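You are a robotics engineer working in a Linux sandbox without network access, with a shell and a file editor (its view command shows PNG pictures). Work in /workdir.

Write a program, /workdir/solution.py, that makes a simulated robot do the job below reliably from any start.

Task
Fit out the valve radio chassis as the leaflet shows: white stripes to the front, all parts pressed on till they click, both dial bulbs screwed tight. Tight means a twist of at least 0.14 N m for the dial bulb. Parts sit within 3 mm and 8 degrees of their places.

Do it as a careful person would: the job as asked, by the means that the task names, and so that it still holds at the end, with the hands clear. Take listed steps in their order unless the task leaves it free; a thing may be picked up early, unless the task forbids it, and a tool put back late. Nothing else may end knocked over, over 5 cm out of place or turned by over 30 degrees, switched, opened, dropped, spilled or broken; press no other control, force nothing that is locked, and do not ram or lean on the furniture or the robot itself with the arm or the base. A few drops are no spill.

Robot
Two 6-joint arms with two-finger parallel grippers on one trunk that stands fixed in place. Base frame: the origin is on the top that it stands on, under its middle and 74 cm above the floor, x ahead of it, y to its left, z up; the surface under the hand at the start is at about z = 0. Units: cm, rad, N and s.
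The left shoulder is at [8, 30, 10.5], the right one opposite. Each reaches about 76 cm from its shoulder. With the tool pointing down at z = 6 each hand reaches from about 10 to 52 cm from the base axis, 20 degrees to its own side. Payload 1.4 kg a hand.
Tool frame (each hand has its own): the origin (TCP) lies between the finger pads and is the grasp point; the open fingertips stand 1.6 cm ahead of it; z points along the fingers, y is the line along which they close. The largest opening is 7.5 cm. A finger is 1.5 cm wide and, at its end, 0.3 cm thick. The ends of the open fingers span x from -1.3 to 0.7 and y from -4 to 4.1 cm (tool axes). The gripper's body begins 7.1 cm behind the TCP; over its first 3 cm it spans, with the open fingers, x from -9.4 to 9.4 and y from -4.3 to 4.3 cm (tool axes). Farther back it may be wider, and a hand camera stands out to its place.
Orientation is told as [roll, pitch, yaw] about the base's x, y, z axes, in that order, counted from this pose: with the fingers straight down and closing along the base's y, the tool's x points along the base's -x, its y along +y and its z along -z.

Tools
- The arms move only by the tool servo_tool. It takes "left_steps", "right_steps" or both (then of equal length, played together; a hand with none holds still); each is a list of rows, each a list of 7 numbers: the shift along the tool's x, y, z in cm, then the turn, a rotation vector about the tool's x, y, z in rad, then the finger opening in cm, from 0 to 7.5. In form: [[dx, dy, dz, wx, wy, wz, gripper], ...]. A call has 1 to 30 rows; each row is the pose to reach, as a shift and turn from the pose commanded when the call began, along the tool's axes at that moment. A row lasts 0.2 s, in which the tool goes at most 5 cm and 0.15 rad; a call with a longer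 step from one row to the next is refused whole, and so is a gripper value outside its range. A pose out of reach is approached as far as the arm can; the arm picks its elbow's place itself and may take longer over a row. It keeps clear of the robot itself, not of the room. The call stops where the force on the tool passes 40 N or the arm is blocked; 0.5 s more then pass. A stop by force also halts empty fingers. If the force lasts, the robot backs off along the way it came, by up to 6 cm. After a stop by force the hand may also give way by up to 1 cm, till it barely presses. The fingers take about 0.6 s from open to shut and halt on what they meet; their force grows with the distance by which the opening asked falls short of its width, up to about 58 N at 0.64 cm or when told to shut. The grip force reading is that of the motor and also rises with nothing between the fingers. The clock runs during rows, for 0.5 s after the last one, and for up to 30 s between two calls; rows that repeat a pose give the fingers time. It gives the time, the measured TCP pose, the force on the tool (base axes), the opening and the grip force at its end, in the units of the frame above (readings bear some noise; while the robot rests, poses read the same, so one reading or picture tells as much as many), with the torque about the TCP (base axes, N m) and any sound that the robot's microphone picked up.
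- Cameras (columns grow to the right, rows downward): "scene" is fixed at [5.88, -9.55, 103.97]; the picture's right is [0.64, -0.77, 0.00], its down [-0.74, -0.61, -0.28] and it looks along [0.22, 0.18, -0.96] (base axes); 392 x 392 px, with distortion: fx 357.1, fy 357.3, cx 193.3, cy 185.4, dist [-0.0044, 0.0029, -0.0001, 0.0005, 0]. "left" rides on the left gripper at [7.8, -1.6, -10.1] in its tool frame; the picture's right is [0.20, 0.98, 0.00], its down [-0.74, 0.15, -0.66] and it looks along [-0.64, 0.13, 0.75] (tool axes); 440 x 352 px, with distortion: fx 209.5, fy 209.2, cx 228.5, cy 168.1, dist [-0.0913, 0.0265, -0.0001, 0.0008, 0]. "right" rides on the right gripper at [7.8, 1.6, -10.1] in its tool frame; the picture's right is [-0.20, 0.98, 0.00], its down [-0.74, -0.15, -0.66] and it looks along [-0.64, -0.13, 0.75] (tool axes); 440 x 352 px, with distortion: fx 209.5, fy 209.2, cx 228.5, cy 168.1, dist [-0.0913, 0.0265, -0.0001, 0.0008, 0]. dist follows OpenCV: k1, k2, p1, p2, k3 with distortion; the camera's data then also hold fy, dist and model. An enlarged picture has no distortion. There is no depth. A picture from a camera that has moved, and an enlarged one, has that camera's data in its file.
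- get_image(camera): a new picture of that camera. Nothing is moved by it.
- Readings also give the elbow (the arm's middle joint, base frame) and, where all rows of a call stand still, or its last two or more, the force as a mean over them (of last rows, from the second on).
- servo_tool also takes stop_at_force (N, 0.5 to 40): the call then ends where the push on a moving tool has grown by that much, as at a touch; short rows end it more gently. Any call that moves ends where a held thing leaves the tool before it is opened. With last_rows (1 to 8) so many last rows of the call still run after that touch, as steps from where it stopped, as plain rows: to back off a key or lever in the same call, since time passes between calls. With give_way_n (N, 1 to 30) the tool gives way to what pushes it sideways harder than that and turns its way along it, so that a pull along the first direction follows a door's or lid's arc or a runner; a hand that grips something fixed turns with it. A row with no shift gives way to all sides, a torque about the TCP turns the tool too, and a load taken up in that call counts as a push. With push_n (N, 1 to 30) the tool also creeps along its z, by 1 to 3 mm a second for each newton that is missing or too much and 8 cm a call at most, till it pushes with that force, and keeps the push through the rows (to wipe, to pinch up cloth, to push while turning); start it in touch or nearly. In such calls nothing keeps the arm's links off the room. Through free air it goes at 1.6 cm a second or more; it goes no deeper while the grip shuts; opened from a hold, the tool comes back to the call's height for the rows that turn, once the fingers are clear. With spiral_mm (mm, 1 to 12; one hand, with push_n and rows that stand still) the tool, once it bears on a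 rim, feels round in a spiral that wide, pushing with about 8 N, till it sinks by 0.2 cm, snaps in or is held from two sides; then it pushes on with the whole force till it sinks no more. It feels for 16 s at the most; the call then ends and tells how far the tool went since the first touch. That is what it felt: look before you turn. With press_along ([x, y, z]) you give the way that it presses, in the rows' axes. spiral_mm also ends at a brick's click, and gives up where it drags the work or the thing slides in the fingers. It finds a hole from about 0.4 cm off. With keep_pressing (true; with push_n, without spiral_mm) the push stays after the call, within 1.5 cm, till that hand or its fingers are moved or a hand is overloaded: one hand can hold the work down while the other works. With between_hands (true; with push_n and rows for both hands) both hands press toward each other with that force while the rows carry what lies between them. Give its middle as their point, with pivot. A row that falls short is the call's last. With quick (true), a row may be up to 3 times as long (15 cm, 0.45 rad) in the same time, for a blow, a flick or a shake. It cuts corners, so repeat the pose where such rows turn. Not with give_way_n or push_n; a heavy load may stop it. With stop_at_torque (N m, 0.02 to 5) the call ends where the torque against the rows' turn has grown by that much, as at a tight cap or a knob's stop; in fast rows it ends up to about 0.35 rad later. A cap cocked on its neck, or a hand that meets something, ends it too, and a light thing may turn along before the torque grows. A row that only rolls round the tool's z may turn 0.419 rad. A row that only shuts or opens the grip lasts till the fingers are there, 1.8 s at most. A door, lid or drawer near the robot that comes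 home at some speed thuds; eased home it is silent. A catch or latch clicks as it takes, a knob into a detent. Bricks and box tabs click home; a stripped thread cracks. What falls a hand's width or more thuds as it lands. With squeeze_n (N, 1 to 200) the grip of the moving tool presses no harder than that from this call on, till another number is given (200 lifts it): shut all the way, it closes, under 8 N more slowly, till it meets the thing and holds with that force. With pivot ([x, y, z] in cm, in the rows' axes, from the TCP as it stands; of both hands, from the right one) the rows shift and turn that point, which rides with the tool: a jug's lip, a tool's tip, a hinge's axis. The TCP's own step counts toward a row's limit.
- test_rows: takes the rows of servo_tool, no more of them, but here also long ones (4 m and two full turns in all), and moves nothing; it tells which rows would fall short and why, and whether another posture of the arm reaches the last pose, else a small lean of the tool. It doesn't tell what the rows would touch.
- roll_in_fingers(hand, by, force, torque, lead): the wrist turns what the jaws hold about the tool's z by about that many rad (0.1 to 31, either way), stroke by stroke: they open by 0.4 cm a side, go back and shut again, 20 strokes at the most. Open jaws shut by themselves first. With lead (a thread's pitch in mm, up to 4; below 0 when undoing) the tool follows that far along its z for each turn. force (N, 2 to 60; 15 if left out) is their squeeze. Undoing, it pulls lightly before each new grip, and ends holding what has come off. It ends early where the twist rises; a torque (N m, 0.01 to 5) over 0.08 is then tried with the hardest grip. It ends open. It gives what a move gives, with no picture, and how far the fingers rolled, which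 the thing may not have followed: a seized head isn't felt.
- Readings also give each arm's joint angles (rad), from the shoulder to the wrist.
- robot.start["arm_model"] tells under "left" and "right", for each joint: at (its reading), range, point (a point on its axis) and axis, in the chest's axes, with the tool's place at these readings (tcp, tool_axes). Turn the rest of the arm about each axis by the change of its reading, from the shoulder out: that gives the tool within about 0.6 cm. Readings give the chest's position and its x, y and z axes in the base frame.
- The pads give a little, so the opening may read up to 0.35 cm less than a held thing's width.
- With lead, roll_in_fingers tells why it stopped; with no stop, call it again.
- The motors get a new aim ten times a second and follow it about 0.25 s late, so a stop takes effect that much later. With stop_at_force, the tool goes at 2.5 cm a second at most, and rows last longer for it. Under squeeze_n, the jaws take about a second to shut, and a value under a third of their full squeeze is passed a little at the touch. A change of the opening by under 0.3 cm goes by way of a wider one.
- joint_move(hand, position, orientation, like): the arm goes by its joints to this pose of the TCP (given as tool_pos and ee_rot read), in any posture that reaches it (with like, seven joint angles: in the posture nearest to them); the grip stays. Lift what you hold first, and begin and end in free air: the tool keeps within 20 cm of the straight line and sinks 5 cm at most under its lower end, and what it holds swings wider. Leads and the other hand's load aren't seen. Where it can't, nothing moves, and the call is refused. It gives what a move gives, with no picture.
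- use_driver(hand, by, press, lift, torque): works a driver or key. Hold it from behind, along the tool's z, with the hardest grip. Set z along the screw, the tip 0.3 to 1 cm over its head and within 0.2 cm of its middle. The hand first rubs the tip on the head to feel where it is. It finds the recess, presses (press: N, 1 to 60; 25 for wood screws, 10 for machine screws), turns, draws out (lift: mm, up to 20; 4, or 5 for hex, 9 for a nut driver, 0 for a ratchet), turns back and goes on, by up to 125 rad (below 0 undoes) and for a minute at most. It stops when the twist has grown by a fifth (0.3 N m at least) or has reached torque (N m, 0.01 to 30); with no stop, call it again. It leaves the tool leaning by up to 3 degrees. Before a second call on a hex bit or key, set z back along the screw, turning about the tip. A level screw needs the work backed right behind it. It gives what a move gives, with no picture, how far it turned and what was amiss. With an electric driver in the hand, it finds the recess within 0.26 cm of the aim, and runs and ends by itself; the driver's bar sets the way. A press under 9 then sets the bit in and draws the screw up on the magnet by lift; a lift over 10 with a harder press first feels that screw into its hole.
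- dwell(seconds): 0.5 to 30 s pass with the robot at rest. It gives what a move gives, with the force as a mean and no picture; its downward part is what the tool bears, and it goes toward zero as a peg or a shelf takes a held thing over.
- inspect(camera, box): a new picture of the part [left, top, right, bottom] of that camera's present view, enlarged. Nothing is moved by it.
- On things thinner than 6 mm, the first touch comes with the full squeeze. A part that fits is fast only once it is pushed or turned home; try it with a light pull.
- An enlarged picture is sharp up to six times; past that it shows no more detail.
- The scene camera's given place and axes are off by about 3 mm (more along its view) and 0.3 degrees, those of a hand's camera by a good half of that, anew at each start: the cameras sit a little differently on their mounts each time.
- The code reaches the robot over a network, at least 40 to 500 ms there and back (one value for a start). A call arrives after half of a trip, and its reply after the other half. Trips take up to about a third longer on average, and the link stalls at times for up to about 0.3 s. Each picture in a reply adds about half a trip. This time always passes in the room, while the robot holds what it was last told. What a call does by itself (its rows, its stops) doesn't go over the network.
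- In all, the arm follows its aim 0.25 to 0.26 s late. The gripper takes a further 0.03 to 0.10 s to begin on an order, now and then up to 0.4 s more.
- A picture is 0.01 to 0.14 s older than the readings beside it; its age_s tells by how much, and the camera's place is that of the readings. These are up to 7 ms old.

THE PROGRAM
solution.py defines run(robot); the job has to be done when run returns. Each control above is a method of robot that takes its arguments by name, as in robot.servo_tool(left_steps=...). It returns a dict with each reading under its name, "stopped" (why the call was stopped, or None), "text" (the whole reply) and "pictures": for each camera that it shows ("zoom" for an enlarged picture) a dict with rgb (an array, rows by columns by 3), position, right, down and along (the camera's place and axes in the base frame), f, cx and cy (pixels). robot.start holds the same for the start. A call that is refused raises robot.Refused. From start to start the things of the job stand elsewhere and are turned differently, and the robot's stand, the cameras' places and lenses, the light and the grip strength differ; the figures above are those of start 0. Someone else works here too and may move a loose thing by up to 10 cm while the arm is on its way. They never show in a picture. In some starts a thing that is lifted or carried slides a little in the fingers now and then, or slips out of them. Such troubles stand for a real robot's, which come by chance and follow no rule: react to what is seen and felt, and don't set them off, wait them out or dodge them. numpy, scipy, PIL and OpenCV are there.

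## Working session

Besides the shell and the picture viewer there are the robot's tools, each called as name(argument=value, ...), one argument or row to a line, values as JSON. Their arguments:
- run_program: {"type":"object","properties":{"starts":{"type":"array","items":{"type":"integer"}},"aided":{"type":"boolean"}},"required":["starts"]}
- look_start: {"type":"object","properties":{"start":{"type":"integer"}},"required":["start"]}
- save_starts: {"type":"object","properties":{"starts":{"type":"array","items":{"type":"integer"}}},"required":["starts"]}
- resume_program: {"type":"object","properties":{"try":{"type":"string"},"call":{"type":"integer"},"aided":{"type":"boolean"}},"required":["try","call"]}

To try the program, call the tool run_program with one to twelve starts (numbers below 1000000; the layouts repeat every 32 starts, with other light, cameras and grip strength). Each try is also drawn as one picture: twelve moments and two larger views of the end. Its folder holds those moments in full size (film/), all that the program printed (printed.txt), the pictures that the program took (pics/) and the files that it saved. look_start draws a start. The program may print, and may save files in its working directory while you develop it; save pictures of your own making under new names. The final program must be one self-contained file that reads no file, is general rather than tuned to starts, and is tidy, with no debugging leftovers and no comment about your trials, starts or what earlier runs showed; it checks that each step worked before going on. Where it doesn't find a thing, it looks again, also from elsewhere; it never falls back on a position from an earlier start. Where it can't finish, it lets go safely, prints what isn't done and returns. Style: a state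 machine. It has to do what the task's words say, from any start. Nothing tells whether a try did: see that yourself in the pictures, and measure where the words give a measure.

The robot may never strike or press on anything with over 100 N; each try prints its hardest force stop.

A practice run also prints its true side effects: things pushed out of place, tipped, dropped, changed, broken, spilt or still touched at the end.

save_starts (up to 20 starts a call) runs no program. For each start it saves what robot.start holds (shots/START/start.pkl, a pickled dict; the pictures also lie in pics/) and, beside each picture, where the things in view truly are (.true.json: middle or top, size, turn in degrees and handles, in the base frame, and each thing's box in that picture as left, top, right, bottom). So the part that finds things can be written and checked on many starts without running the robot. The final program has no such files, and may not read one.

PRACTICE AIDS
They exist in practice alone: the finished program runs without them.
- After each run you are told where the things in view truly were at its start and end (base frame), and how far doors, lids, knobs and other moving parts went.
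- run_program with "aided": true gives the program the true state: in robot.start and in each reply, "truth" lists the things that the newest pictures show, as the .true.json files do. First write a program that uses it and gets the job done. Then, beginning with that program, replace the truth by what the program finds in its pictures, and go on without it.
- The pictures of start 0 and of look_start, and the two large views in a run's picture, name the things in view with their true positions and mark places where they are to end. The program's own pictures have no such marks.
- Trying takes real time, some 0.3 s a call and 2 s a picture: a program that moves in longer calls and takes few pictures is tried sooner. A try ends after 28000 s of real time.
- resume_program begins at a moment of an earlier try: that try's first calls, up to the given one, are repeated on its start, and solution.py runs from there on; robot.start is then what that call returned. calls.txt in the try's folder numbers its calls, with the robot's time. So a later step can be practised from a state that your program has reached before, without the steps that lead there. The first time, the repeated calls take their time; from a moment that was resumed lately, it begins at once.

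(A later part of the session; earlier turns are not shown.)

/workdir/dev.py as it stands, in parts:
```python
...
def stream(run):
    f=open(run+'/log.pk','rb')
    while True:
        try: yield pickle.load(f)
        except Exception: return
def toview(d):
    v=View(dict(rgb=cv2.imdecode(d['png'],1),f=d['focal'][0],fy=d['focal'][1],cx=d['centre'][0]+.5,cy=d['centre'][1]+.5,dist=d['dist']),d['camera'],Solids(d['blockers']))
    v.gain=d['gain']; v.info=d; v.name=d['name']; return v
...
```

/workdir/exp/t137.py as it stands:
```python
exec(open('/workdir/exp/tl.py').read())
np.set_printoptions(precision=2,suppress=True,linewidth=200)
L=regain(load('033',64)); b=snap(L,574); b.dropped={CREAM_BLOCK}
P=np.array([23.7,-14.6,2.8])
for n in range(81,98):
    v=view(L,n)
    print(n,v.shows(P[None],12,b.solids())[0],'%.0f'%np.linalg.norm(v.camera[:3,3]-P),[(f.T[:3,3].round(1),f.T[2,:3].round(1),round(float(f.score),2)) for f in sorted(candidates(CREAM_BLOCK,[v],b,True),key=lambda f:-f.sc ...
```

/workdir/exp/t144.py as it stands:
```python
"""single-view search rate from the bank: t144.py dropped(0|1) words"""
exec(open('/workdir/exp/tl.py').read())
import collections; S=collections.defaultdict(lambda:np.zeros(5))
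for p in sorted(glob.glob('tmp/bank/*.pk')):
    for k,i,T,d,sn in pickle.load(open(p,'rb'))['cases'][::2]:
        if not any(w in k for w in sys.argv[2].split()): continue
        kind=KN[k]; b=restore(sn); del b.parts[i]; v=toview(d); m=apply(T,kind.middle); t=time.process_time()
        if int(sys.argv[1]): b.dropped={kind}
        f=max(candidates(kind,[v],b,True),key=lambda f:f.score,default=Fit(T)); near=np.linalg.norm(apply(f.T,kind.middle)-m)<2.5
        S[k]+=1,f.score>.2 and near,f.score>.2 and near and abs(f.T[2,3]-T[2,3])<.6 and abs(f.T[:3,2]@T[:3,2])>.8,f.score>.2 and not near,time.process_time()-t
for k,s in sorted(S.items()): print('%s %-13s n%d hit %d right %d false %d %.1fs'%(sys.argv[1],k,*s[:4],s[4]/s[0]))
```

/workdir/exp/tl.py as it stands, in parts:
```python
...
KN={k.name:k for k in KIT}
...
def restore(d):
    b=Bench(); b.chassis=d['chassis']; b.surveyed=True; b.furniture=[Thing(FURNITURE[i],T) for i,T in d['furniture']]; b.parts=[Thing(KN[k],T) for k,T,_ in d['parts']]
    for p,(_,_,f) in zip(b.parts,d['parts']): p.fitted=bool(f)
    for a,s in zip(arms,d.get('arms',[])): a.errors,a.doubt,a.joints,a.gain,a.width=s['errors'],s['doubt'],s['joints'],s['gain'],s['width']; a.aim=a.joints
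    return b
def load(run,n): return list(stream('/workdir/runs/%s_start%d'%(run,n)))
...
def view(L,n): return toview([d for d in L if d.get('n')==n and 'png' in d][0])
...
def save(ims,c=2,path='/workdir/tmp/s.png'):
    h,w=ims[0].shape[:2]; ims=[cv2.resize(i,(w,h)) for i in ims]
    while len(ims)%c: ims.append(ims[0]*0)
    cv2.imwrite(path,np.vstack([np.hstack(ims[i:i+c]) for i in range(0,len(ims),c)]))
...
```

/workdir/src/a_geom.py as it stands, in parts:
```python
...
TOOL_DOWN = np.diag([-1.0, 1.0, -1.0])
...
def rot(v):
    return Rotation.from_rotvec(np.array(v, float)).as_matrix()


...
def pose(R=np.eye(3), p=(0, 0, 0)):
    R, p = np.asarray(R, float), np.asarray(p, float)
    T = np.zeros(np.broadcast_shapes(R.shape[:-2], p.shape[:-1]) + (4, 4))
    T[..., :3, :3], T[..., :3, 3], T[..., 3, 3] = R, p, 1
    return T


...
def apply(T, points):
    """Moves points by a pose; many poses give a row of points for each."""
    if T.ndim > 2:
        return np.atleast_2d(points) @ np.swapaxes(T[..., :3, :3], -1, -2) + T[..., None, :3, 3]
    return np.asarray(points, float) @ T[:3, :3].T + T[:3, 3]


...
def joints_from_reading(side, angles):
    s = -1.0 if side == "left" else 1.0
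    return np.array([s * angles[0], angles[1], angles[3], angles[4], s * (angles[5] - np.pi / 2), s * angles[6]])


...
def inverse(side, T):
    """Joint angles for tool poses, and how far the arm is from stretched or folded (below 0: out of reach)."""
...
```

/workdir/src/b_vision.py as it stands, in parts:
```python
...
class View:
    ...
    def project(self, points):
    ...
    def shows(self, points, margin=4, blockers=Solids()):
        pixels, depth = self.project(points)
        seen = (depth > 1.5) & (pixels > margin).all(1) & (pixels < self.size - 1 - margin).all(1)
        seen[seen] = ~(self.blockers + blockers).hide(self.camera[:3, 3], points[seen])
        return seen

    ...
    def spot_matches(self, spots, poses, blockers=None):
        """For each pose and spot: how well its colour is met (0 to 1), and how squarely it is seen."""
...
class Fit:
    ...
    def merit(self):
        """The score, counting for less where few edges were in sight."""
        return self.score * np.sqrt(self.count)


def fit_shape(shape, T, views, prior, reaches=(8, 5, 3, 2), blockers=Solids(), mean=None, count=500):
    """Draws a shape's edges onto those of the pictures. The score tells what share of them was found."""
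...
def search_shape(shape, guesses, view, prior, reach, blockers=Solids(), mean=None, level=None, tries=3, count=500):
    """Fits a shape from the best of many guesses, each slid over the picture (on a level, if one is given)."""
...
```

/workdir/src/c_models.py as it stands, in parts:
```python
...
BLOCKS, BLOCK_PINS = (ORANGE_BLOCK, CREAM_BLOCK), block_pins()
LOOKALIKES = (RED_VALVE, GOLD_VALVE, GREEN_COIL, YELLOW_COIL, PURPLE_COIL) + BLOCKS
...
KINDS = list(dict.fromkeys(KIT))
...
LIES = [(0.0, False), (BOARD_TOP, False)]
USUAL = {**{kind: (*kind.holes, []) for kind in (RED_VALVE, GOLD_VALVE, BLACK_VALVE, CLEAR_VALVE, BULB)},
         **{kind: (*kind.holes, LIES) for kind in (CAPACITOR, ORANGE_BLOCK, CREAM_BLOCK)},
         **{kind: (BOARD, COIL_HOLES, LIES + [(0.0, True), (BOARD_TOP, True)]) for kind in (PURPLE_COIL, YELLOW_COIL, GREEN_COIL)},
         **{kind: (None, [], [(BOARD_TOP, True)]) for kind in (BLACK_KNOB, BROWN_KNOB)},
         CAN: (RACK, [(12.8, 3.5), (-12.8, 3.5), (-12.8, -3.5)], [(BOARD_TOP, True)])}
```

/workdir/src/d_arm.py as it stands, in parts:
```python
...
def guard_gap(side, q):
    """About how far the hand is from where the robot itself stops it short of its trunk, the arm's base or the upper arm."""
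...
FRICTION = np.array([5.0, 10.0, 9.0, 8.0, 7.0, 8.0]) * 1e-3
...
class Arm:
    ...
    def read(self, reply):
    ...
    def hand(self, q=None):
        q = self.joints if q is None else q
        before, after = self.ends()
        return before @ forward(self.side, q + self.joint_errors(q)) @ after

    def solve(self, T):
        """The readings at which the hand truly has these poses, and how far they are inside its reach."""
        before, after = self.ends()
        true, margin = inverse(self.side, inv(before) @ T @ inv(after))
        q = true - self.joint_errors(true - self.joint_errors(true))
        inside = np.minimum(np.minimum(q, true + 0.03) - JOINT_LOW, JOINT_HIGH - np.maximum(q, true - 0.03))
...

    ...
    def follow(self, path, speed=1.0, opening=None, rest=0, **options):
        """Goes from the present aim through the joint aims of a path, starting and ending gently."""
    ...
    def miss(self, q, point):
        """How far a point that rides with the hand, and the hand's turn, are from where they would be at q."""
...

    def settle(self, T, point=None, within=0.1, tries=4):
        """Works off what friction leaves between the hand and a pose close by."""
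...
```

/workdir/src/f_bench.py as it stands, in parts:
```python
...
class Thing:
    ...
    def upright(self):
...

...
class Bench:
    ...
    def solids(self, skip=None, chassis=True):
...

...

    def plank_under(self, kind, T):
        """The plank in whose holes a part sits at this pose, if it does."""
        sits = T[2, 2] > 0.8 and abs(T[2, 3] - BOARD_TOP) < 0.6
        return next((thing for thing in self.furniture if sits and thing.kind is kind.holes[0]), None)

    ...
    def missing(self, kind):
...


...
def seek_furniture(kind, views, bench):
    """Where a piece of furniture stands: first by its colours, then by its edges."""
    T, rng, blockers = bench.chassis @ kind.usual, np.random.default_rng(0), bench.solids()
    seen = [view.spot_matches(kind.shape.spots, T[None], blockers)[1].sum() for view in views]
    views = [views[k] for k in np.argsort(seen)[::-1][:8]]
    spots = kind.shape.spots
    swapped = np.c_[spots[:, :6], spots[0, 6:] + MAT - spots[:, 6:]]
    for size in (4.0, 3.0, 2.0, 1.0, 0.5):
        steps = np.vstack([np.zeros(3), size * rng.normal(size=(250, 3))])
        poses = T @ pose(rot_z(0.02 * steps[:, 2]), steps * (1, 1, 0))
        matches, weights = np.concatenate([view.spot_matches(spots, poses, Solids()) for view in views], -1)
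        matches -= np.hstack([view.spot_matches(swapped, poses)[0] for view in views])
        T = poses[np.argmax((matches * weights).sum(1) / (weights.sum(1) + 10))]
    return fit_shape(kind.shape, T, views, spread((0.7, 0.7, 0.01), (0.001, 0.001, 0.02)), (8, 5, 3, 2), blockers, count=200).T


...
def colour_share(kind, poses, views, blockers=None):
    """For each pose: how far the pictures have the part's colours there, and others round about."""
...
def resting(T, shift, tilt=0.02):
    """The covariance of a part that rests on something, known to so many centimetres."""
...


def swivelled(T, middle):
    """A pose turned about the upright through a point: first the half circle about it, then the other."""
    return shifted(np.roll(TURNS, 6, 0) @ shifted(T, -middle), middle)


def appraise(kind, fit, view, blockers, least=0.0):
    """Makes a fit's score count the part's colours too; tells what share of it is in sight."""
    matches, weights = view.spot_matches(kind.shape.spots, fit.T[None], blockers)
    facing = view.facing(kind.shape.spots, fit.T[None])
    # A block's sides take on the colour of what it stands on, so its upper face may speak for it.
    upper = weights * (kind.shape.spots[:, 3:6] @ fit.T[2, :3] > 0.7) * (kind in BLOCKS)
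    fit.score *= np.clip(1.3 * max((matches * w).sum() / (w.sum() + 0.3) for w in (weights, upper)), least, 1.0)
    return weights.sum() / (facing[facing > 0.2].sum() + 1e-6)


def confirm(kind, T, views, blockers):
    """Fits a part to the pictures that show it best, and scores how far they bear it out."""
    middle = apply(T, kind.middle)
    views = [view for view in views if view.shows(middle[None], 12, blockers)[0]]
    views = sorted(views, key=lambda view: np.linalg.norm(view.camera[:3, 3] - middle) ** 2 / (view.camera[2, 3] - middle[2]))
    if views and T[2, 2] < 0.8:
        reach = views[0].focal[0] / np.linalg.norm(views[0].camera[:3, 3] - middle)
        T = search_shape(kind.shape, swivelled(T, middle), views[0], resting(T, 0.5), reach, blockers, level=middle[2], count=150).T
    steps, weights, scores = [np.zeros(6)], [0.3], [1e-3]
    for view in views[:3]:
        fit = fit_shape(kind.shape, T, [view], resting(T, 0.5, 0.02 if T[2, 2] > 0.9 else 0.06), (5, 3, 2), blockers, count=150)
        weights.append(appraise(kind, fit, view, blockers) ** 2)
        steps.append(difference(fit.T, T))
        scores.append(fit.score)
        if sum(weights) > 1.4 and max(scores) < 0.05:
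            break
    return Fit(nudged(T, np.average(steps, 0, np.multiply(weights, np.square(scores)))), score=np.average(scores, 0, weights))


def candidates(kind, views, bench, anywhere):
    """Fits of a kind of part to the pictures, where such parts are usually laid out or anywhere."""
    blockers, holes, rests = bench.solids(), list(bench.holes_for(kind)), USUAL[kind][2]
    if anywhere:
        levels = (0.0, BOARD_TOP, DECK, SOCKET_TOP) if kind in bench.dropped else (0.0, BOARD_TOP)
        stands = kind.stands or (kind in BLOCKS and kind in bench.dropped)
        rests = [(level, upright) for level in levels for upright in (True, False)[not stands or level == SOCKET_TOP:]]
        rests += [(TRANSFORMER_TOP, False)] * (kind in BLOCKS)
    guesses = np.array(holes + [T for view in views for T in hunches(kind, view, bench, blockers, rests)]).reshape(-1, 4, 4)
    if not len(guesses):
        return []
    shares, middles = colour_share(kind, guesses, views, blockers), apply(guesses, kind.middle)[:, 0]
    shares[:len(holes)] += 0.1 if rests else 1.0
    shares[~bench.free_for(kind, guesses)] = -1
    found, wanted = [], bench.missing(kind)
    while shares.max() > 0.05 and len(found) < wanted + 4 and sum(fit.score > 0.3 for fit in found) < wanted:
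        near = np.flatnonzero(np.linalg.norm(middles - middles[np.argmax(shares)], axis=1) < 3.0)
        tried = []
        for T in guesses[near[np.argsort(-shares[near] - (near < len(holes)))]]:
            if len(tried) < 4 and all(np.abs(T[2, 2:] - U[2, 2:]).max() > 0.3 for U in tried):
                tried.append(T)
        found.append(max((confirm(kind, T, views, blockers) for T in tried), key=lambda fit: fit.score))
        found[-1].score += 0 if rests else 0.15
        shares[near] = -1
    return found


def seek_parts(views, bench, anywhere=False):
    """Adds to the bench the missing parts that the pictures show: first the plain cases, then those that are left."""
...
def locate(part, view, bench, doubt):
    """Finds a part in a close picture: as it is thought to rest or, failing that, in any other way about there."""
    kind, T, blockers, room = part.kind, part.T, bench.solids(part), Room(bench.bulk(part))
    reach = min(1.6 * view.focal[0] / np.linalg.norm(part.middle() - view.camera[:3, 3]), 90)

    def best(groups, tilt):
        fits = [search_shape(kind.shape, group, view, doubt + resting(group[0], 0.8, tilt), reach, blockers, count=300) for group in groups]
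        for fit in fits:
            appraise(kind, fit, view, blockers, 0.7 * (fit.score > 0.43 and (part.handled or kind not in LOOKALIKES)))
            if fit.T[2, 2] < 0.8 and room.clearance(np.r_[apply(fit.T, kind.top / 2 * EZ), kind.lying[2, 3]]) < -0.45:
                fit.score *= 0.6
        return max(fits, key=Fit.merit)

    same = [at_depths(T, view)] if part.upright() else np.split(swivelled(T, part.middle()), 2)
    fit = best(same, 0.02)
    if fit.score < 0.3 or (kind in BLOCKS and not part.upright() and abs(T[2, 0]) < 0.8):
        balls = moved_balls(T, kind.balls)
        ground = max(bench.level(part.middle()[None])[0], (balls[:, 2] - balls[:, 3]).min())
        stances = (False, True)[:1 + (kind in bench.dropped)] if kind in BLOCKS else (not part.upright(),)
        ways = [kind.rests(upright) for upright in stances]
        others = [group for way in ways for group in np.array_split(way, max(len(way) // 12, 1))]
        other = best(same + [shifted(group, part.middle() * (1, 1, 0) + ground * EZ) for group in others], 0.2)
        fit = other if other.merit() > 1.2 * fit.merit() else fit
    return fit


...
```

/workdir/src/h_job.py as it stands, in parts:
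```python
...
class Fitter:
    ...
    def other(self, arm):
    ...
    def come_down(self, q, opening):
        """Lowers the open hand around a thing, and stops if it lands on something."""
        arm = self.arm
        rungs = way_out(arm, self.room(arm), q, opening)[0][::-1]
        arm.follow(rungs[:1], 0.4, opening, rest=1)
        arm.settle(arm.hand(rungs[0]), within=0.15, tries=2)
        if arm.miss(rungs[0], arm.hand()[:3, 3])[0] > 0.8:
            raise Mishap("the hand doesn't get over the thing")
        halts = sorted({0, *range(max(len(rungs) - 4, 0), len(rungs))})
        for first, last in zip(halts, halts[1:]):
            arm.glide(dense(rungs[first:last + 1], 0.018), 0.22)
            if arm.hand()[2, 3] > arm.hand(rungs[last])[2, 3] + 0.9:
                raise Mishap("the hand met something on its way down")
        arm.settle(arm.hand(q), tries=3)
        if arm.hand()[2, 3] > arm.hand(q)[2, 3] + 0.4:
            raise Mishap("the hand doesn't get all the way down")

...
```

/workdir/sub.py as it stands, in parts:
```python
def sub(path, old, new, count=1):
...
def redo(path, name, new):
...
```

```bash
cd /workdir && cat > tmp/e125.py <<'EOF'
from sub import *
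sub('f', "    if views and T[2, 2] < 0.8:\n", "    if views and kind in BLOCKS and T[2, 2] < 0.8:\n")
sub('f', """    upper = weights * (kind.shape.spots[:, 3:6] @ fit.T[2, :3] > 0.7) * (kind in BLOCKS)
""", """    upper = weights * (spots[:, 3:6] @ fit.T[2, :3] > 0.7) * (spots[:, 6:] == kind.colour).all(1) * (kind in BLOCKS)
""")
sub('f', """    matches, weights = view.spot_matches(kind.shape.spots, fit.T[None], blockers)
    facing = view.facing(kind.shape.spots, fit.T[None])
""", """    spots = kind.shape.spots
    (matches, weights), facing = view.spot_matches(spots, fit.T[None], blockers), view.facing(spots, fit.T[None])
""")
sub('f', """        found.append(max((confirm(kind, T, views, blockers) for T in tried), key=lambda fit: fit.score))
        found[-1].score += 0 if rests else 0.15
""", """        fits = [confirm(kind, T, views, blockers) for T in tried]
        for fit in fits:
            fit.score = fit.score * (0.7 if bench.unlikely(kind, fit.T) else 1) + (0 if rests else 0.15)
        found.append(max(fits, key=lambda fit: fit.score))
""")
sub('f', """    def plank_under(self, kind, T):""", """    def unlikely(self, kind, T):
        \"\"\"Whether such a part seldom rests in this way.\"\"\"
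        if kind in BLOCKS:
            return max(T[2, 2], abs(T[2, 0])) < 0.8
        return T[2, 2] < 0.8 and LIES[0] not in USUAL[kind][2] and kind not in self.dropped

    def plank_under(self, kind, T):""")
sub('f', """    if fit.score < 0.3 or (kind in BLOCKS and not part.upright() and abs(T[2, 0]) < 0.8):
""", """    if fit.score < 0.3 or bench.unlikely(kind, T):
""")
sub('f', "        fit = other if other.merit() > 1.2 * fit.merit() else fit", "        fit = other if other.merit() > 1.2 * fit.merit() or bench.unlikely(kind, T) else fit")
EOF
PYTHONPATH=. python tmp/e125.py
time (python exp/t144.py 0 "block capac knob bulb yellow can" > tmp/o0.txt & python exp/t144.py 1 "block capac knob bulb yellow can" > tmp/o1.txt; wait); paste tmp/o0.txt tmp/o1.txt; python exp/t137.py | cut -c1-85 | head -8
```

```text
0 black knob    n55 hit 50 right 50 false 0 0.4s	1 black knob    n55 hit 50 right 43 false 1 0.5s
0 brown knob    n32 hit 31 right 31 false 0 0.3s	1 brown knob    n32 hit 30 right 30 false 2 0.4s
0 capacitor     n26 hit 22 right 22 false 0 0.1s	1 capacitor     n26 hit 22 right 22 false 0 0.2s
0 cream block   n37 hit 35 right 35 false 0 0.7s	1 cream block   n37 hit 35 right 34 false 0 1.4s
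0 dial bulb     n41 hit 35 right 35 false 0 0.3s	1 dial bulb     n41 hit 34 right 34 false 0 0.4s
0 orange block  n31 hit 29 right 29 false 0 0.6s	1 orange block  n31 hit 30 right 30 false 0 1.1s
0 screening can n39 hit 33 right 33 false 2 0.5s	1 screening can n39 hit 32 right 32 false 6 0.6s
0 yellow coil   n48 hit 40 right 40 false 0 0.2s	1 yellow coil   n48 hit 40 right 40 false 0 0.2s
81 True 26 [(array([ 22.3, -13.8,   2.8]), array([-1.,  0.,  0.]), 0.28), (array([49.
82 True 29 [(array([ 23.8, -14.7,   2.8]), array([-1., -0., -0.]), 0.32), (array([ 36
83 True 30 [(array([31.3, -4.3,  9.6]), array([-1.,  0.,  0.]), 0.09), (array([31.3, 
84 False 25 [(array([22.7, -2.7,  6.7]), array([-1.,  0.,  0.]), 0.19), (array([21.9,
85 True 28 [(array([ 23.8, -14.6,   2.8]), array([-1.,  0., -0.]), 0.29), (array([22.
86 True 28 [(array([ 23.9, -14.5,   2.8]), array([-1.,  0.,  0.]), 0.36), (array([ 22
87 True 30 [(array([ 23.8, -14.3,   3.9]), array([ 0.,  0., -1.]), 0.22), (array([29.
88 True 34 [(array([ 23.9, -14.8,   2.8]), array([-1.,  0., -0.]), 0.31)]
real	2m44.035s
user	4m56.989s
sys	0m3.343s
```

```bash
cd /workdir && cat > tmp/e126.py <<'EOF'
from sub import *
sub('f', """    if views and kind in BLOCKS and T[2, 2] < 0.8:
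        reach = views[0].focal[0] / np.linalg.norm(views[0].camera[:3, 3] - middle)
        T = search_shape(kind.shape, swivelled(T, middle), views[0], resting(T, 0.5), reach, blockers, level=middle[2], count=150).T
""", """    if views and T[2, 2] < 0.8:
        T = best_turn(kind, T, views[0], blockers)
""")
sub('f', """def confirm(kind,""", """def best_turn(kind, T, view, blockers):
    \"\"\"The pose of a lying part, turned the way that a picture bears out best.\"\"\"
    middle = apply(T, kind.middle)
    reach = 0.8 * view.focal[0] / np.linalg.norm(view.camera[:3, 3] - middle)
    fits = [search_shape(kind.shape, group, view, resting(T, 0.5), reach, blockers, level=middle[2], tries=1, count=150)
            for group in np.split(swivelled(T, middle), 6)]
    for fit in fits:
        appraise(kind, fit, view, blockers)
    return max(fits, key=lambda fit: fit.score).T


def confirm(kind,""")
EOF
PYTHONPATH=. python tmp/e126.py
cat > exp/t145.py <<'EOF'
"""survey replay from the bank: t145.py"""
exec(open('/workdir/exp/tl.py').read())
t=time.process_time()
for p in sorted(glob.glob('tmp/bank/*.pk')):
    D=pickle.load(open(p,'rb')); b=restore(D['snap']); real=D['real']; V=[toview(d) for d in D['survey']]
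    was=[k.name for k in KINDS if b.missing(k)]; b.parts=[]; seek_parts(V,b)
    bad=[t.kind.name for t in b.parts if t.kind.name in real and min(np.linalg.norm(t.T[:3,3]-x) for x in real[t.kind.name])>2.8]
    now=[k.name for k in KINDS if b.missing(k)]
    if was or now or bad: print(p[9:-3],'was',was,'missing',now,'wrong',bad,flush=True)
print((time.process_time()-t)/40)
EOF
time (python exp/t145.py > tmp/o0.txt & python exp/t144.py 1 "block capac knob bulb coil can" > tmp/o1.txt; wait); cat tmp/o0.txt tmp/o1.txt
```

```text
Still running in the background as job /tmp/bash_jobs.1000/fcbf8c51a56a (pid 3391).
```

```bash
cd /workdir && ./lg 033 60 1078 1260 'learn|plan |best|allowed|sight_|grip \(' | cut -c1-130 | head -60; cat tmp/o0.txt tmp/o1.txt
```

```text
CHECK t1078 c681 v83
INSPECT t1078 c681 v83 purple coil
 chassis not seen, view 84
 stripe 3.979350694547071 view 85
 thing purple coil True [39.89 15.51 1.59] [-134.62 0.65]
APPROACH t1081 c685 v85
 thing purple coil True [39.72 15.52 1.63] [-135.01 0.67]
 pick left 3 of 1200 z [0.01 -0.01 -1. ]
GRIP t1092 c690 v86
 down [-0.25 -0.12 -0.26 -0.25 0.66 -0.07] [-4. 3.3 -1. ]
 lifted F [0.1 -0.2 -1.8]
CARRY t1107 c702 v86
 goal True None [24.74 3.76 5.92] [-2.2 0. ] q [-0.81 0.18 1.64 1.29 0.02 -1.6 ]
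INSERT t1112 c704 v86
 load [0.13 -0.01 0.1 -0.54 -0.13 -0.56]
 align [1.75] off [-0.26 -0.16 1.77 -0.44 0.81 -0.08] F [-0.8 0.8 -0.6] w 3.02
 load [0.13 -0.01 0.1 -0.47 -0.17 -0.62]
 align [1.75] off [-0.28 -0.19 1.76 -0.57 0.79 0.03] F [-1.5 0. -0.8] w 3.02
 lower [0.85 0.04 1.5 ] off [-0.27 -0.3 1.52 -0.7 0.66 -0.07] F [1. -0.9 7.6] w 3.02
 stir [0.85 0.18] off [-0.29 -0.45 1.54 -0.95 0.46 -0.09] F [1.7 -1.6 3.9] w 3.01
 align [1.75] off [-0.2 -0.26 2.01 -0.7 0.66 -0.05] F [0.1 -1.6 0.9] w 3.01
 load [0.12 -0.01 0.11 -0.38 -0.16 -0.72]
 align [1.75] off [-0.31 -0.23 1.8 -0.69 0.83 -0.01] F [-0.9 1.1 -1.1] w 3.01
 lower [0.85 0.04 1.5 ] off [-0.28 -0.28 1.5 -0.74 0.66 -0.1 ] F [0.5 -1.1 6.3] w 3.01
 stir [0.85 0.35] off [-0.4 -0.62 1.52 -1.13 0.4 0.17] F [1.4 -0.9 4.6] w 3.01
 align [1.75] off [-0.32 -0.26 1.86 -0.69 0.93 -0.03] F [-1. -1.3 0.1] w 3.01
 load [0.12 -0.02 0.1 -0.3 -0.24 -0.66]
 align [1.75] off [-0.29 -0.28 1.85 -0.74 0.78 -0.14] F [-0.1 -0.4 -0.4] w 3.01
 lower [0.85 0.04 1.5 ] off [-0.34 -0.34 1.52 -1.04 0.66 -0.21] F [1. -0.3 6. ] w 3.01
 stir [0.85 0.5 ] off [-0.41 -0.7 1.54 -1.33 0.76 -0.27] F [0.3 -1.1 5.5] w 3.01
 ## Mishap("the purple coil doesn't go in")
RECOVER t1171 c744 v90
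CARRY t1174 c747 v90
 goal True None [24.74 3.76 5.92] [-2.2 0. ] q [-0.81 0.19 1.64 1.29 0.03 -1.59]
INSERT t1176 c749 v90
 load [0.12 -0.02 0.1 -0.21 -0.3 -0.65]
 align [1.75] off [-0.29 -0.28 1.89 -0.75 0.82 0.07] F [-0.2 -0.8 -0.4] w 3.01
 load [0.12 -0.02 0.1 -0.19 -0.27 -0.75]
 align [1.75] off [-0.32 -0.27 1.83 -0.69 0.81 -0. ] F [0. -0.4 -0.6] w 3.01
 lower [0.85 0.04 1.5 ] off [-0.3 -0.34 1.51 -0.8 0.61 -0.19] F [0.4 -0.6 5.2] w 3.01
 stir [0.85 0.18] off [-0.25 -0.42 1.51 -0.79 0.47 -0.13] F [0.8 -0.6 4.6] w 3.01
 align [1.75] off [-0.28 -0.23 1.9 -0.63 0.85 -0.08] F [0. -1.1 -0.4] w 3.01
 load [0.12 -0.02 0.1 -0.11 -0.32 -0.67]
 align [1.75] off [-0.22 -0.24 1.85 -0.69 0.7 -0.04] F [-0.6 -1.1 0.4] w 3.01
 lower [0.85 0.04 1.5 ] off [-0.24 -0.33 1.53 -0.87 0.43 0.01] F [0.9 0. 3.5] w 3.01
 stir [0.85 0.35] off [-0.36 -0.59 1.52 -1.14 0.5 -0.33] F [1.1 -1.2 4.3] w 3.01
 align [1.75] off [-0.3 -0.22 1.88 -0.54 0.82 0.03] F [0.7 -0.4 -0.2] w 3.01
 load [0.12 -0.02 0.1 -0.1 -0.34 -0.69]
 align [1.75] off [-0.28 -0.3 1.83 -0.82 0.85 -0.1 ] F [0.1 -0.5 0.3] w 3.01
 lower [0.85 0.04 1.5 ] off [-0.31 -0.36 1.52 -0.89 0.63 -0.29] F [1.9 -1.4 4.8] w 3.01
 stir [0.85 0.5 ] off [-0.49 -0.73 1.52 -1.4 0.87 -0.33] F [0.9 -0.9 5.4] w 3.01
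 ## Mishap("the purple coil doesn't go in")
RECOVER t1235 c789 v94
CARRY t1238 c792 v94
 goal False None [39.72 15.52 1.63] [-135.01 0.67] q [-0.51 0.46 1.45 1.23 0.04 1.03]
SET_DOWN t1244 c794 v94
 load [0.1 -0.03 0.09 0.04 -0.65 -0.6 ]
 ## Mishap("the purple coil can't be brought over its place")
RECOVER t1250 c800 v95
CARRY t1252 c803 v95
026_start26 was ['yellow coil'] missing [] wrong ['black knob', 'brown knob', 'green coil', 'screening can', 'yellow coil']
026_start28 was [] missing [] wrong ['capacitor']
026_start39 was [] missing ['green coil'] wrong []
029_start26 was ['yellow coil'] missing [] wrong ['green coil', 'capacitor', 'yellow coil']
029_start42 was [] missing [] wrong ['capacitor']
029_start44 was [] missing ['screening can'] wrong ['capacitor']
029_start45 was [] missing [] wrong ['capacitor']
029_start48 was ['capacitor'] missing [] wrong ['capacitor']
029_start66 was [] missing [] wrong ['capacitor']
032_start52 was [] missing [] wrong ['capacitor']
032_start54 was [] missing [] wrong ['yellow coil']
032_start58 was ['yellow coil'] missing ['yellow coil'] wrong ['black knob', 'brown knob', 'green coil']
032_start59 was [] missing [] wrong ['capacitor']
033_start46 was [] missing [] wrong ['capacitor']
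033_start56 was [] missing [] wrong ['black knob']
033_start60 was [] missing [] wrong ['capacitor']
033_start61 was [] missing [] wrong ['capacitor']
```

```bash
cd /workdir && sed -n '/    # moving/,$p' src/d_arm.py; sleep 60; tail -n +18 tmp/o0.txt; cat tmp/o1.txt
```

```text
    # moving
    def rows(self, aims):
        steps = inv(forward(self.side, self.aim)) @ forward(self.side, aims)
        turns = rotvec(steps[:, :3, :3])
        for before, turn in zip(turns, turns[1:]):
            if before @ turn < -4:
                turn -= 2 * np.pi * unit(turn)
        return {self.side + "_steps": np.c_[steps[:, :3, 3], turns, np.full(len(steps), self.opening)].tolist()}

    def play(self, aims, opening=None, **options):
        """Sends joint aims as rows."""
        self.opening = self.opening if opening is None else float(np.clip(opening, 0, 7.5))
        aims = np.clip(np.atleast_2d(aims), JOINT_LOW + 0.002, JOINT_HIGH - 0.002)
        for first in range(0, len(aims), 30):
            way = np.vstack([self.aim, aims[first:first + 30]])
            reply = self.read(self.robot.servo_tool(**self.rows(way[1:]), **options))
            self.aim = way[-1]
            self.aim_known &= bool(guard_gap(self.side, way[1:]).min() > 2.0)
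            if reply["stopped"] or "out of reach" in reply["text"]:
                self.aim, self.aim_known = self.joints.copy(), False
                short = re.search(r"\(row (\d+):.*short by ([\d.]+) cm", reply["text"])
                if short and not reply["stopped"]:
                    # Only a stop takes the aim back to where the hand is; a push stays on.
                    last = way[int(short[1]) - 1:][:2]
                    self.aim = last.mean(0) if np.abs(last[1] - last[0]).max() < 0.05 else self.aim
                self.barred += [self.aim] * ("would meet" in reply["text"])
                raise Mishap(reply["stopped"] or "the arm fell short")

    def follow(self, path, speed=1.0, opening=None, rest=0, **options):
        """Goes from the present aim through the joint aims of a path, starting and ending gently."""
        path = np.vstack([self.aim, np.clip(path, JOINT_LOW + 0.002, JOINT_HIGH - 0.002)])
        path = dense(np.c_[path, np.r_[np.ravel(speed)[0], np.broadcast_to(speed, len(path) - 1)]])
        path, speed = path[:, :6], path[1:, 6]
        T = forward(self.side, path)
        shifts = np.linalg.norm(np.diff(T[:, :3, 3], axis=0), axis=1)
        turns = np.linalg.norm(rotvec(T[1:, :3, :3] @ np.swapaxes(T[:-1, :3, :3], 1, 2)), axis=1)
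        lengths = np.max([shifts / 4.7, turns / 0.14, np.abs(np.diff(path, axis=0)).max(1) / 0.2], axis=0) / speed
        marks = np.r_[0, np.cumsum(lengths + 1e-9)]
        count = int(np.ceil(marks[-1] + min(marks[-1], 2.0)))
        pace = np.minimum(np.minimum(np.arange(1, count + 1), np.arange(count, 0, -1)) / 3, 1.0)
        pace = pace if marks[-1] <= pace.sum() else np.ones(count)
        times = np.cumsum(pace) / pace.sum() * marks[-1]
        aims = np.array([np.interp(times, marks, column) for column in path.T]).T
        self.play(np.vstack([aims] + [aims[-1]] * rest), opening, **options)

    def renew_aim(self):
        """In free air: makes the robot's aim and the one reckoned with here the same again."""
        q = np.clip(self.joints, JOINT_LOW + 0.03, JOINT_HIGH - 0.03)
        T = forward(self.side, q)
        angles = Rotation.from_matrix(T[:3, :3] @ TOOL_DOWN).as_euler("xyz")
        try:
            self.read(self.robot.joint_move(hand=self.side, position=T[:3, 3].tolist(), orientation=angles.tolist()))
        except self.robot.Refused:
            return
        self.aim, self.aim_known = q, True

    def miss(self, q, point):
        """How far a point that rides with the hand, and the hand's turn, are from where they would be at q."""
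        gap = jacobian(self.side, self.joints, point) @ (q - self.joints)
        return np.linalg.norm(gap[:3]), np.linalg.norm(gap[3:])

    def settle(self, T, point=None, within=0.1, tries=4):
        """Works off what friction leaves between the hand and a pose close by."""
        q = self.solve(T)[0]
        point = T[:3, 3] if point is None else point
        for _ in range(tries):
            shift, turn = self.miss(q, point)
            if shift < within and turn < 0.2 * within:
                return
            if not self.aim_known:
                self.aim = self.joints + np.clip(self.aim - self.joints, -2 * FRICTION, 2 * FRICTION)
            lead = np.clip(self.aim - self.joints - 0.3 * (q - self.joints), -3 * FRICTION, 3 * FRICTION)
            self.follow([q + np.where(np.abs(q - self.joints) > 2 * FRICTION, 0.8 * FRICTION * np.sign(q - self.joints), lead)], 0.6)

    def leading(self, path, pushes, point):
        """Aims that lead a path of readings by the joints' friction and by pushes downwards."""
        lead, aims = np.clip(self.aim - self.joints, -1.5 * FRICTION, 1.5 * FRICTION), []
        for before, q, push in zip(path, path[1:], pushes):
            lead = lead + (FRICTION * np.sign(q - before) - lead) * np.clip(np.abs(q - before) / 0.002 - 0.3, 0, 0.6)
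            aims.append(q + lead + self.give(q, point, push))
        return aims

    def glide(self, path, speed, push=0.0, point=0 * EZ, rest=0):
        """Follows a path of readings closely, with a push downwards that grows along it."""
        self.follow(self.leading(path, push * np.linspace(0, 1, len(path))[1:] ** 2, point), speed, rest=rest)

    def trace(self, path, push, point):
        """Follows a path of readings closely, a row to each point, pushing downwards all the way."""
        self.play(self.leading(path, np.full(len(path), push), point))

    def give(self, q, point, push):
        """How far the soft joints give way when a point on the hand pushes down so hard."""
        _, points, axes = arm_chain(self.side, q)
        return np.cross(axes, point[..., None, :] - points)[..., 2] * -push / 100 / STIFFNESS

    def grip(self, opening, squeeze=200):
        self.play([self.aim] * 3, opening, squeeze_n=squeeze)
033_start64 was ['brown knob', 'screening can'] missing ['brown knob'] wrong ['capacitor']
033_start67 was [] missing [] wrong ['capacitor']
033_start69 was [] missing [] wrong ['capacitor']
15.082475388925001
1 black knob    n55 hit 50 right 38 false 4 1.3s
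1 brown knob    n32 hit 29 right 21 false 3 0.9s
1 capacitor     n26 hit 24 right 24 false 0 1.2s
1 cream block   n37 hit 36 right 34 false 0 1.9s
1 dial bulb     n41 hit 33 right 33 false 1 0.8s
1 green coil    n50 hit 45 right 43 false 0 2.2s
1 orange block  n31 hit 29 right 29 false 0 1.7s
1 purple coil   n52 hit 47 right 47 false 0 1.8s
1 screening can n39 hit 28 right 28 false 10 1.7s
1 yellow coil   n48 hit 40 right 40 false 0 1.4s
```

```bash
cd /workdir && grep -n "^FRICTION\|^STIFFNESS" src/*.py; cat > exp/t146.py <<'EOF'
exec(open('/workdir/exp/tl.py').read())
np.set_printoptions(precision=3,suppress=True,linewidth=200)
C=[d for d in stream('/workdir/runs/033_start60') if d['name']=='call']; A=None
for d in C:
    kw=d['kw']
    if d['what']=='joint_move' and kw['hand']=='left': A=pose(Rotation.from_euler('xyz',kw['orientation']).as_matrix()@TOOL_DOWN,kw['position'])
    elif d['what']=='servo_tool' and 'left_steps' in kw and A is not None: r=np.array(kw['left_steps'][-1]); A=A@pose(rot(r[3:6]),r[:3])
    else: continue
    if 672<d['call']<712:
        q=joints_from_reading('left',d['r']['left_joint angles']); a=inverse('left',A)[0]; print(d['call'],d['what'][:5],d['state'],q.round(2),((a-q)*1000).round(),'%.1f'%guard_gap('left',a))
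EOF
python exp/t146.py
```

```text
src/d_arm.py:102:STIFFNESS = np.array([80.0, 80.0, 80.0, 10.0, 10.0, 10.0])
src/d_arm.py:103:FRICTION = np.array([5.0, 10.0, 9.0, 8.0, 7.0, 8.0]) * 1e-3
689 servo approach [-0.5   0.44  1.3   1.39  0.01  1.01] [ -1.   9.   1.  -6. -23.  13.] 15.7
691 servo grip [-0.5   0.44  1.32  1.38  0.02  1.02] [  6.  -8.   6. -11. -13.  17.] 15.7
692 servo grip [-0.5   0.44  1.32  1.38  0.02  1.02] [  9. -14.  10. -19. -22.  17.] 15.7
693 servo grip [-0.49  0.44  1.32  1.37  0.02  1.03] [ 10. -19.  12. -20. -28.  15.] 15.7
694 servo grip [-0.5   0.44  1.44  1.25  0.02  1.03] [ 12. -14.   7. -12. -23.  12.] 15.8
695 servo grip [-0.49  0.44  1.5   1.2   0.02  1.03] [  9.  13.   4. -12. -23.  12.] 15.8
696 servo grip [-0.5   0.45  1.54  1.14  0.02  1.03] [ 12.  14.   6. -12. -23.  13.] 15.8
697 servo grip [-0.5   0.45  1.57  1.1   0.02  1.03] [ 12.  15.   3. -13. -23.  13.] 15.8
698 servo grip [-0.49  0.46  1.57  1.1   0.02  1.03] [ 11.  16.  -1. -10. -29.  12.] 15.8
699 servo grip [-0.49  0.46  1.57  1.1   0.01  1.03] [ 12.  17.  -5. -10. -29.  13.] 15.8
700 servo grip [-0.5   0.46  1.57  1.1   0.02  1.03] [ 16.  13.  -9.  -9. -31.  14.] 15.8
701 servo grip [-0.49  0.46  1.57  1.1   0.01  1.03] [ 14.  11.  -9.  -7. -24.  14.] 15.8
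702 servo grip [-0.5   0.46  1.51  1.18  0.02  1.03] [  9. -21.  -9.   2. -16.  11.] 15.8
704 servo carry [-0.81  0.18  1.64  1.29  0.02 -1.6 ] [  3.   8.  17. -13. -20.   5.] 15.8
706 servo insert [-0.81  0.18  1.69  1.24  0.02 -1.59] [  7.   7.  17. -18. -22.  20.] 15.8
707 servo insert [-0.81  0.18  1.7   1.24  0.02 -1.58] [  9.   6.  18. -17. -21.  20.] 15.8
708 servo insert [-0.81  0.18  1.7   1.24  0.02 -1.58] [  9.   5.  18. -18. -21.  21.] 15.8
709 servo insert [-0.81  0.18  1.7   1.24  0.02 -1.58] [ 11.   5.  19. -20. -21.  19.] 15.8
710 servo insert [-0.8   0.18  1.7   1.24  0.02 -1.58] [ 10.   3.  19. -22. -21.  18.] 15.8
```

```bash
cd /workdir && cat > tmp/e127.py <<'EOF'
from sub import *
redo('d','settle','''    def settle(self, T, point=None, within=0.1, tries=4, free=True):
        """Works off what friction leaves between the hand and a pose close by. A free hand far from its aim belies that aim."""
        q = self.solve(T)[0]
        point = T[:3, 3] if point is None else point
        for _ in range(tries):
            shift, turn = self.miss(q, point)
            if shift < within and turn < 0.2 * within:
                return
            self.aim_known &= not (free and (np.abs(self.aim - self.joints) > 2.5 * FRICTION).any())
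            if not self.aim_known:
                self.aim = self.joints + np.clip(self.aim - self.joints, -2 * FRICTION, 2 * FRICTION)
            lead = np.clip(self.aim - self.joints - 0.3 * (q - self.joints), -3 * FRICTION, 3 * FRICTION)
            self.follow([q + np.where(np.abs(q - self.joints) > 2 * FRICTION, 0.8 * FRICTION * np.sign(q - self.joints), lead)], 0.6)
''')
sub('h', "arm.settle(arm.hand(q), tries=3)", "arm.settle(arm.hand(q), tries=3, free=False)")
sub('f', """    def unlikely(self, kind, T):
        \"\"\"Whether such a part seldom rests in this way.\"\"\"
        if kind in BLOCKS:
            return max(T[2, 2], abs(T[2, 0])) < 0.8
        return T[2, 2] < 0.8 and LIES[0] not in USUAL[kind][2] and kind not in self.dropped

""", "")
sub('f', """def swivelled(""", """def unlikely(kind, T):
    \"\"\"Whether such a part seldom rests in this way.\"\"\"
    return T[2, 2] < 0.8 and (abs(T[2, 0]) < 0.8 if kind in BLOCKS else LIES[0] not in USUAL[kind][2])


def swivelled(""")
sub('f', "(0.7 if bench.unlikely(kind, fit.T) else 1)", "(0.72 if unlikely(kind, fit.T) else 1)")
sub('f', "if fit.score < 0.3 or bench.unlikely(kind, T):", "if fit.score < 0.3 or unlikely(kind, T):")
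sub('f', "or bench.unlikely(kind, T) else fit", "or unlikely(kind, T) else fit")
EOF
PYTHONPATH=. python tmp/e127.py
cat > exp/t147.py <<'EOF'
exec(open('/workdir/exp/tl.py').read())
np.set_printoptions(precision=2,suppress=True,linewidth=200); ims=[]
for p,k in(('026_start39','green coil'),('029_start44','screening can'),('033_start64','brown knob')):
    D=pickle.load(open('tmp/bank/%s.pk'%p,'rb')); b=restore(D['snap']); V=[toview(d) for d in D['survey']]; b.parts=[]; seek_parts(V,b); K=KN[k]
    P=[x for x in D['real'][k] if all(np.linalg.norm(t.T[:3,3]-x)>2.5 for t in b.parts if t.kind is K)]
    print(p,P[:1],[(f.T[:3,3],round(float(f.score),2)) for f in candidates(K,V,b,False)]); bl=b.solids()
    T=pose(p=P[0]); m=apply(T,K.middle)
    for v in V:
        if v.shows(m[None],12,bl)[0]:
            f=fit_shape(K.shape,T,[v],resting(T,.5),(5,3,2),bl,count=150); s0=f.score; w=appraise(K,f,v,bl); print('  ',v.info['n'],v.camera[:3,3],'%.2f %.2f w%.2f share %.2f'%(s0,f.score,w,colour_share(K,T[None],[v],bl)[0]))
            px,dep=v.project(m[None]); r=5*v.focal[0]/dep[0]; M=np.array([[r/80,0,px[0,0]-r],[0,r/80,px[0,1]-r]])
            ims.append(cv2.warpAffine(np.ascontiguousarray(v.rgb[...,::-1]),M,(160,160),flags=cv2.INTER_CUBIC|cv2.WARP_INVERSE_MAP))
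save(ims,8)
EOF
python exp/t147.py
```

```text
026_start39 [array([51.05, -6.88,  1.7 ])] [(array([51.29, -6.32,  1.53]), 0.14), (array([ 47.31, -17.02,   1.99]), 0.01), (array([47.62, -9.95,  2.04]), 0.02), (array([49.89, -3.85,  1.51]), 0.05), (array([41.04, -9.96,  2.02]), 0.01)]
   1 [16.41 26.86 27.18] 0.05 0.00 w1.00 share -0.03
   10 [ 29.37 -42.06  29.52] 0.12 0.01 w1.00 share 0.07
   13 [44.57 -1.31 32.93] 0.09 0.00 w1.00 share -0.03
   19 [41.26  1.75 29.76] 0.03 0.00 w1.00 share 0.02
029_start44 [array([20.73, 46.94,  2.13])] [(array([21.82, 46.58,  2.  ]), 0.11), (array([39.53, 49.95,  2.  ]), 0.02), (array([34.01, 50.09,  2.  ]), 0.01), (array([50.75, 36.09,  1.97]), 0.03), (array([44.85, 48.46,  2.  ]), 0.05)]
   6 [28.83  2.3  24.07] 0.55 0.55 w0.71 share 0.42
   10 [15.85 30.39 28.15] 0.50 0.50 w1.00 share 0.64
   16 [16.8  42.83 37.78] 0.57 0.56 w1.00 share 0.61
033_start64 [array([ 20.51, -19.07,   1.87])] [(array([18.64, 37.3 ,  2.  ]), 0.06), (array([ 20.43, -18.69,   2.  ]), 0.13), (array([29.05, 31.15,  2.01]), 0.02), (array([ 47.78, -10.14,   2.02]), 0.05), (array([ 25.  , -11.04,   2.  ]), 0.01)]
   7 [ 18.44 -20.94  30.97] 0.54 0.03 w1.00 share 0.06
   13 [ 17.44 -13.83  40.79] 0.47 0.13 w1.00 share 0.31
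   17 [-6.62 20.98 28.33] 0.28 0.26 w1.00 share 0.56
```

View /workdir/tmp/s.png

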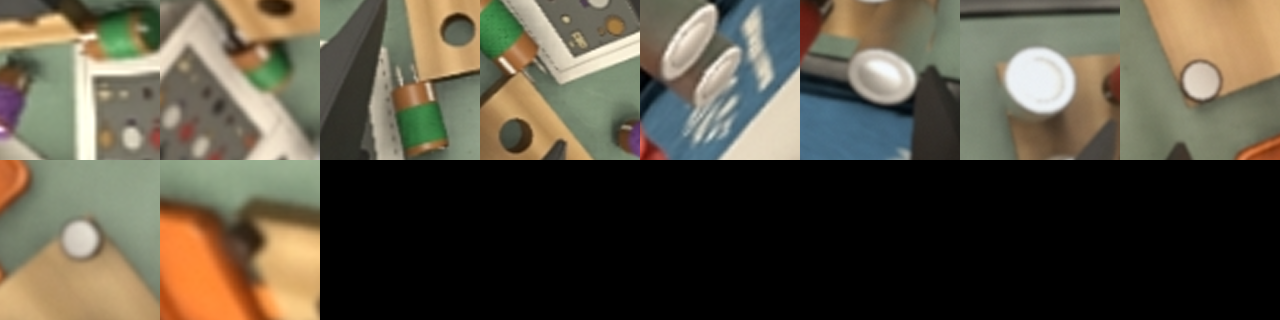

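```bash
cd /workdir && cat > tmp/e128.py <<'EOF'
from sub import *
sub('f', """        for T in guesses[near[np.argsort(-shares[near] - (near < len(holes)))]]:
            if len(tried) < 4 and all(np.abs(T[2, 2:] - U[2, 2:]).max() > 0.3 for U in tried):
                tried.append(T)
        fits = [confirm(kind, T, views, blockers) for T in tried]
""", """        for k in near[np.argsort(-shares[near])]:
            if k >= len(holes) and len(tried) < 4 and all(np.abs(guesses[k, 2, 2:] - T[2, 2:]).max() > 0.3 for T in tried):
                tried.append(guesses[k])
        fits = [confirm(kind, T, views, blockers) for T in [*guesses[near[near < len(holes)]], *tried]]
""")
sub('f', "weights.append(appraise(kind, fit, view, blockers) ** 2)", "weights.append(appraise(kind, fit, view, blockers, 0.4 * (fit.score > 0.45 and kind not in LOOKALIKES)) ** 2)")
EOF
PYTHONPATH=. python tmp/e128.py
sed -i "s/min(np.linalg.norm(t.T\[:3,3\]-x) for x in real\[t.kind.name\])>2.8/min(np.linalg.norm(t.middle()-x) for x in real[t.kind.name])>t.kind.middle[2]+2/; s/sorted(glob.glob('tmp\/bank\/\*.pk'))/sorted(glob.glob('tmp\/bank\/*.pk'))[int(sys.argv[1])::2]/" exp/t145.py
(python exp/t145.py 0 > tmp/o0.txt & python exp/t145.py 1 > tmp/o1.txt; wait); cat tmp/o0.txt tmp/o1.txt
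```

```text
026_start39 was [] missing ['green coil'] wrong []
032_start58 was ['yellow coil'] missing ['yellow coil'] wrong ['black knob', 'brown knob', 'green coil']
033_start46 was [] missing [] wrong ['capacitor']
033_start56 was [] missing [] wrong ['black knob']
7.348998251
026_start26 was ['yellow coil'] missing [] wrong ['black knob', 'green coil', 'screening can', 'yellow coil']
029_start26 was ['yellow coil'] missing [] wrong ['green coil', 'yellow coil']
029_start48 was ['capacitor'] missing [] wrong []
033_start64 was ['brown knob', 'screening can'] missing ['brown knob'] wrong []
7.781807516624999
```

```bash
cd /workdir && ./lg 033 56 410 475 'learn|plan |best|allowed|sight_|grip \(' | cut -c1-130 | head -24; echo; ./lg 033 55 1150 1225 'learn|plan |best|sight_|grip \(' | cut -c1-130 | head -34
```

```text
CARRY t418 c216 v29
 goal True None [22.42 3.16 6. ] [-61.05 0. ] q [0.98 0.38 1.43 1.36 -0.01 1.49]
INSERT t422 c218 v29
 load [0. 0. 0. 0. 0. 0.]
 align [0.97] off [-0.19 0.06 1.09 0.27 0.73 0.16] F [-3.2 -2.7 2.9] w 1.36
 load [-0. -0.02 0. 0.02 -0.45 0.08]
 align [0.97] off [-0.16 0.19 0.79 0.16 0.19 0.26] F [-2.3 0.3 -0.1] w 1.36
 lower [0.07 0.04 1.5 ] off [-0.19 0.22 0.76 0.73 -0.16 0.15] F [1.1 0.5 9.2] w 1.36
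 stir [0.07 0.18] off [-0.21 0.24 0.78 1.06 -0.59 0.11] F [-0.9 0.3 3.9] w 1.36
 align [0.97] off [-0.21 0.12 0.84 -0.1 0.36 0.4 ] F [-1.4 0.4 -0.5] w 1.36
 load [-0.06 -0.01 0. 0.07 -0.57 0.03]
 align [0.97] off [-0.05 -0.12 1.16 -0.07 0.06 -0.16] F [-2.4 -1.4 -1.1] w 1.36
 lower [0.07 0.04 1.5 ] off [-0.12 -0.05 1.05 0.74 -0.28 -0.09] F [1.7 0.3 8.2] w 1.36
 stir [0.07 0.35] off [-0.25 0.31 0.75 1.07 -0.62 0.05] F [-2.4 -1.8 3.4] w 1.36
 align [0.97] off [-0.06 0.09 1.04 0.26 0.13 0.17] F [-2.1 -0.8 0.3] w 1.36
 load [-0.05 -0.01 -0.01 -0.02 -0.36 0.01]
 align [0.97] off [-0.09 0.12 1.05 0.3 0.25 0.11] F [-0.6 0. 0.3] w 1.36
 lower [0.07 0.04 1.5 ] off [-0.21 0.23 0.73 0.93 0.2 0.19] F [0.2 -0.1 7.7] w 1.36
 stir [0.07 0.5 ] off [-0.32 0.33 0.76 0.94 -0.6 0.34] F [-0.8 -2.2 3.8] w 1.36
 ## Mishap("the dial bulb doesn't go in")

GRIP t1152 c704 v88
 down [0.01 0.01 -0. -0.06 -0.01 0. ] [-1. 0.4 0.6]
 lifted F [1.4 2.1 -1.3]
CARRY t1163 c712 v88
 goal True None [27.84 26.38 5.92] [-0.21 0. ] q [1.14 0.81 0.88 0.66 -0.13 -0.07]
INSERT t1170 c714 v88
 load [-0.11 0.12 -0.01 0.46 0.75 0.19]
 align [1.75] off [-0.07 -0.09 1.55 -0.21 0.07 0.12] F [-1.9 -2.1 -2. ] w 2.96
 load [-0.09 0.13 -0.04 -0.02 0.82 -0.07]
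 align [1.75] off [-0.05 0.01 2.1 0.11 0.02 -0.03] F [-0.4 -0.7 -1.1] w 2.96
 lower [0.85 0.04 1.5 ] off [-0.06 -0.02 0.9 -0.02 -0.07 0.01] F [1.7 1. 2.3] w 2.96
PRESS t1187 c727 v90
 ! 1194.1 ['stopped in row 8 (right hand): the arm was blocked; the commanded pose is now the measured one']
 ## Mishap('stopped in row 8 (right hand): the arm was blocked; the commanded pose is now the measured one')
RECOVER t1194 c730 v90
CARRY t1197 c733 v90
 goal True None [27.84 26.38 5.92] [-0.21 0. ] q [1.14 0.79 0.96 0.61 -0.14 -0.07]
INSERT t1199 c735 v90
 load [-0.09 0.13 -0.04 0.21 1.15 -0.06]
 align [1.75] off [0.04 0.03 1.65 -0. 0.08 0.04] F [1.4 2.3 -0.1] w 2.96
 load [-0.12 0.13 -0.04 0.31 0.68 0.1 ]
 align [1.75] off [-0.03 0.04 1.46 0.12 0.12 -0.11] F [-1.8 -3.1 -0.3] w 2.96
 lower [0.85 0.04 1.5 ] off [-0. -0.02 0.87 0. -0.3 0.19] F [0.8 1.1 4. ] w 2.96
PRESS t1214 c748 v92
 ! 1221.7 ['stopped in row 8 (right hand): the arm was blocked; the commanded pose is now the measured one']
 ## Mishap('stopped in row 8 (right hand): the arm was blocked; the commanded pose is now the measured one')
RECOVER t1222 c751 v92
CARRY t1225 c754 v92
 goal False None [41.29 -22.59 1.61] [-150.28 0.93] q [0.46 0.52 1.44 1.45 0.83 1.89]
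```

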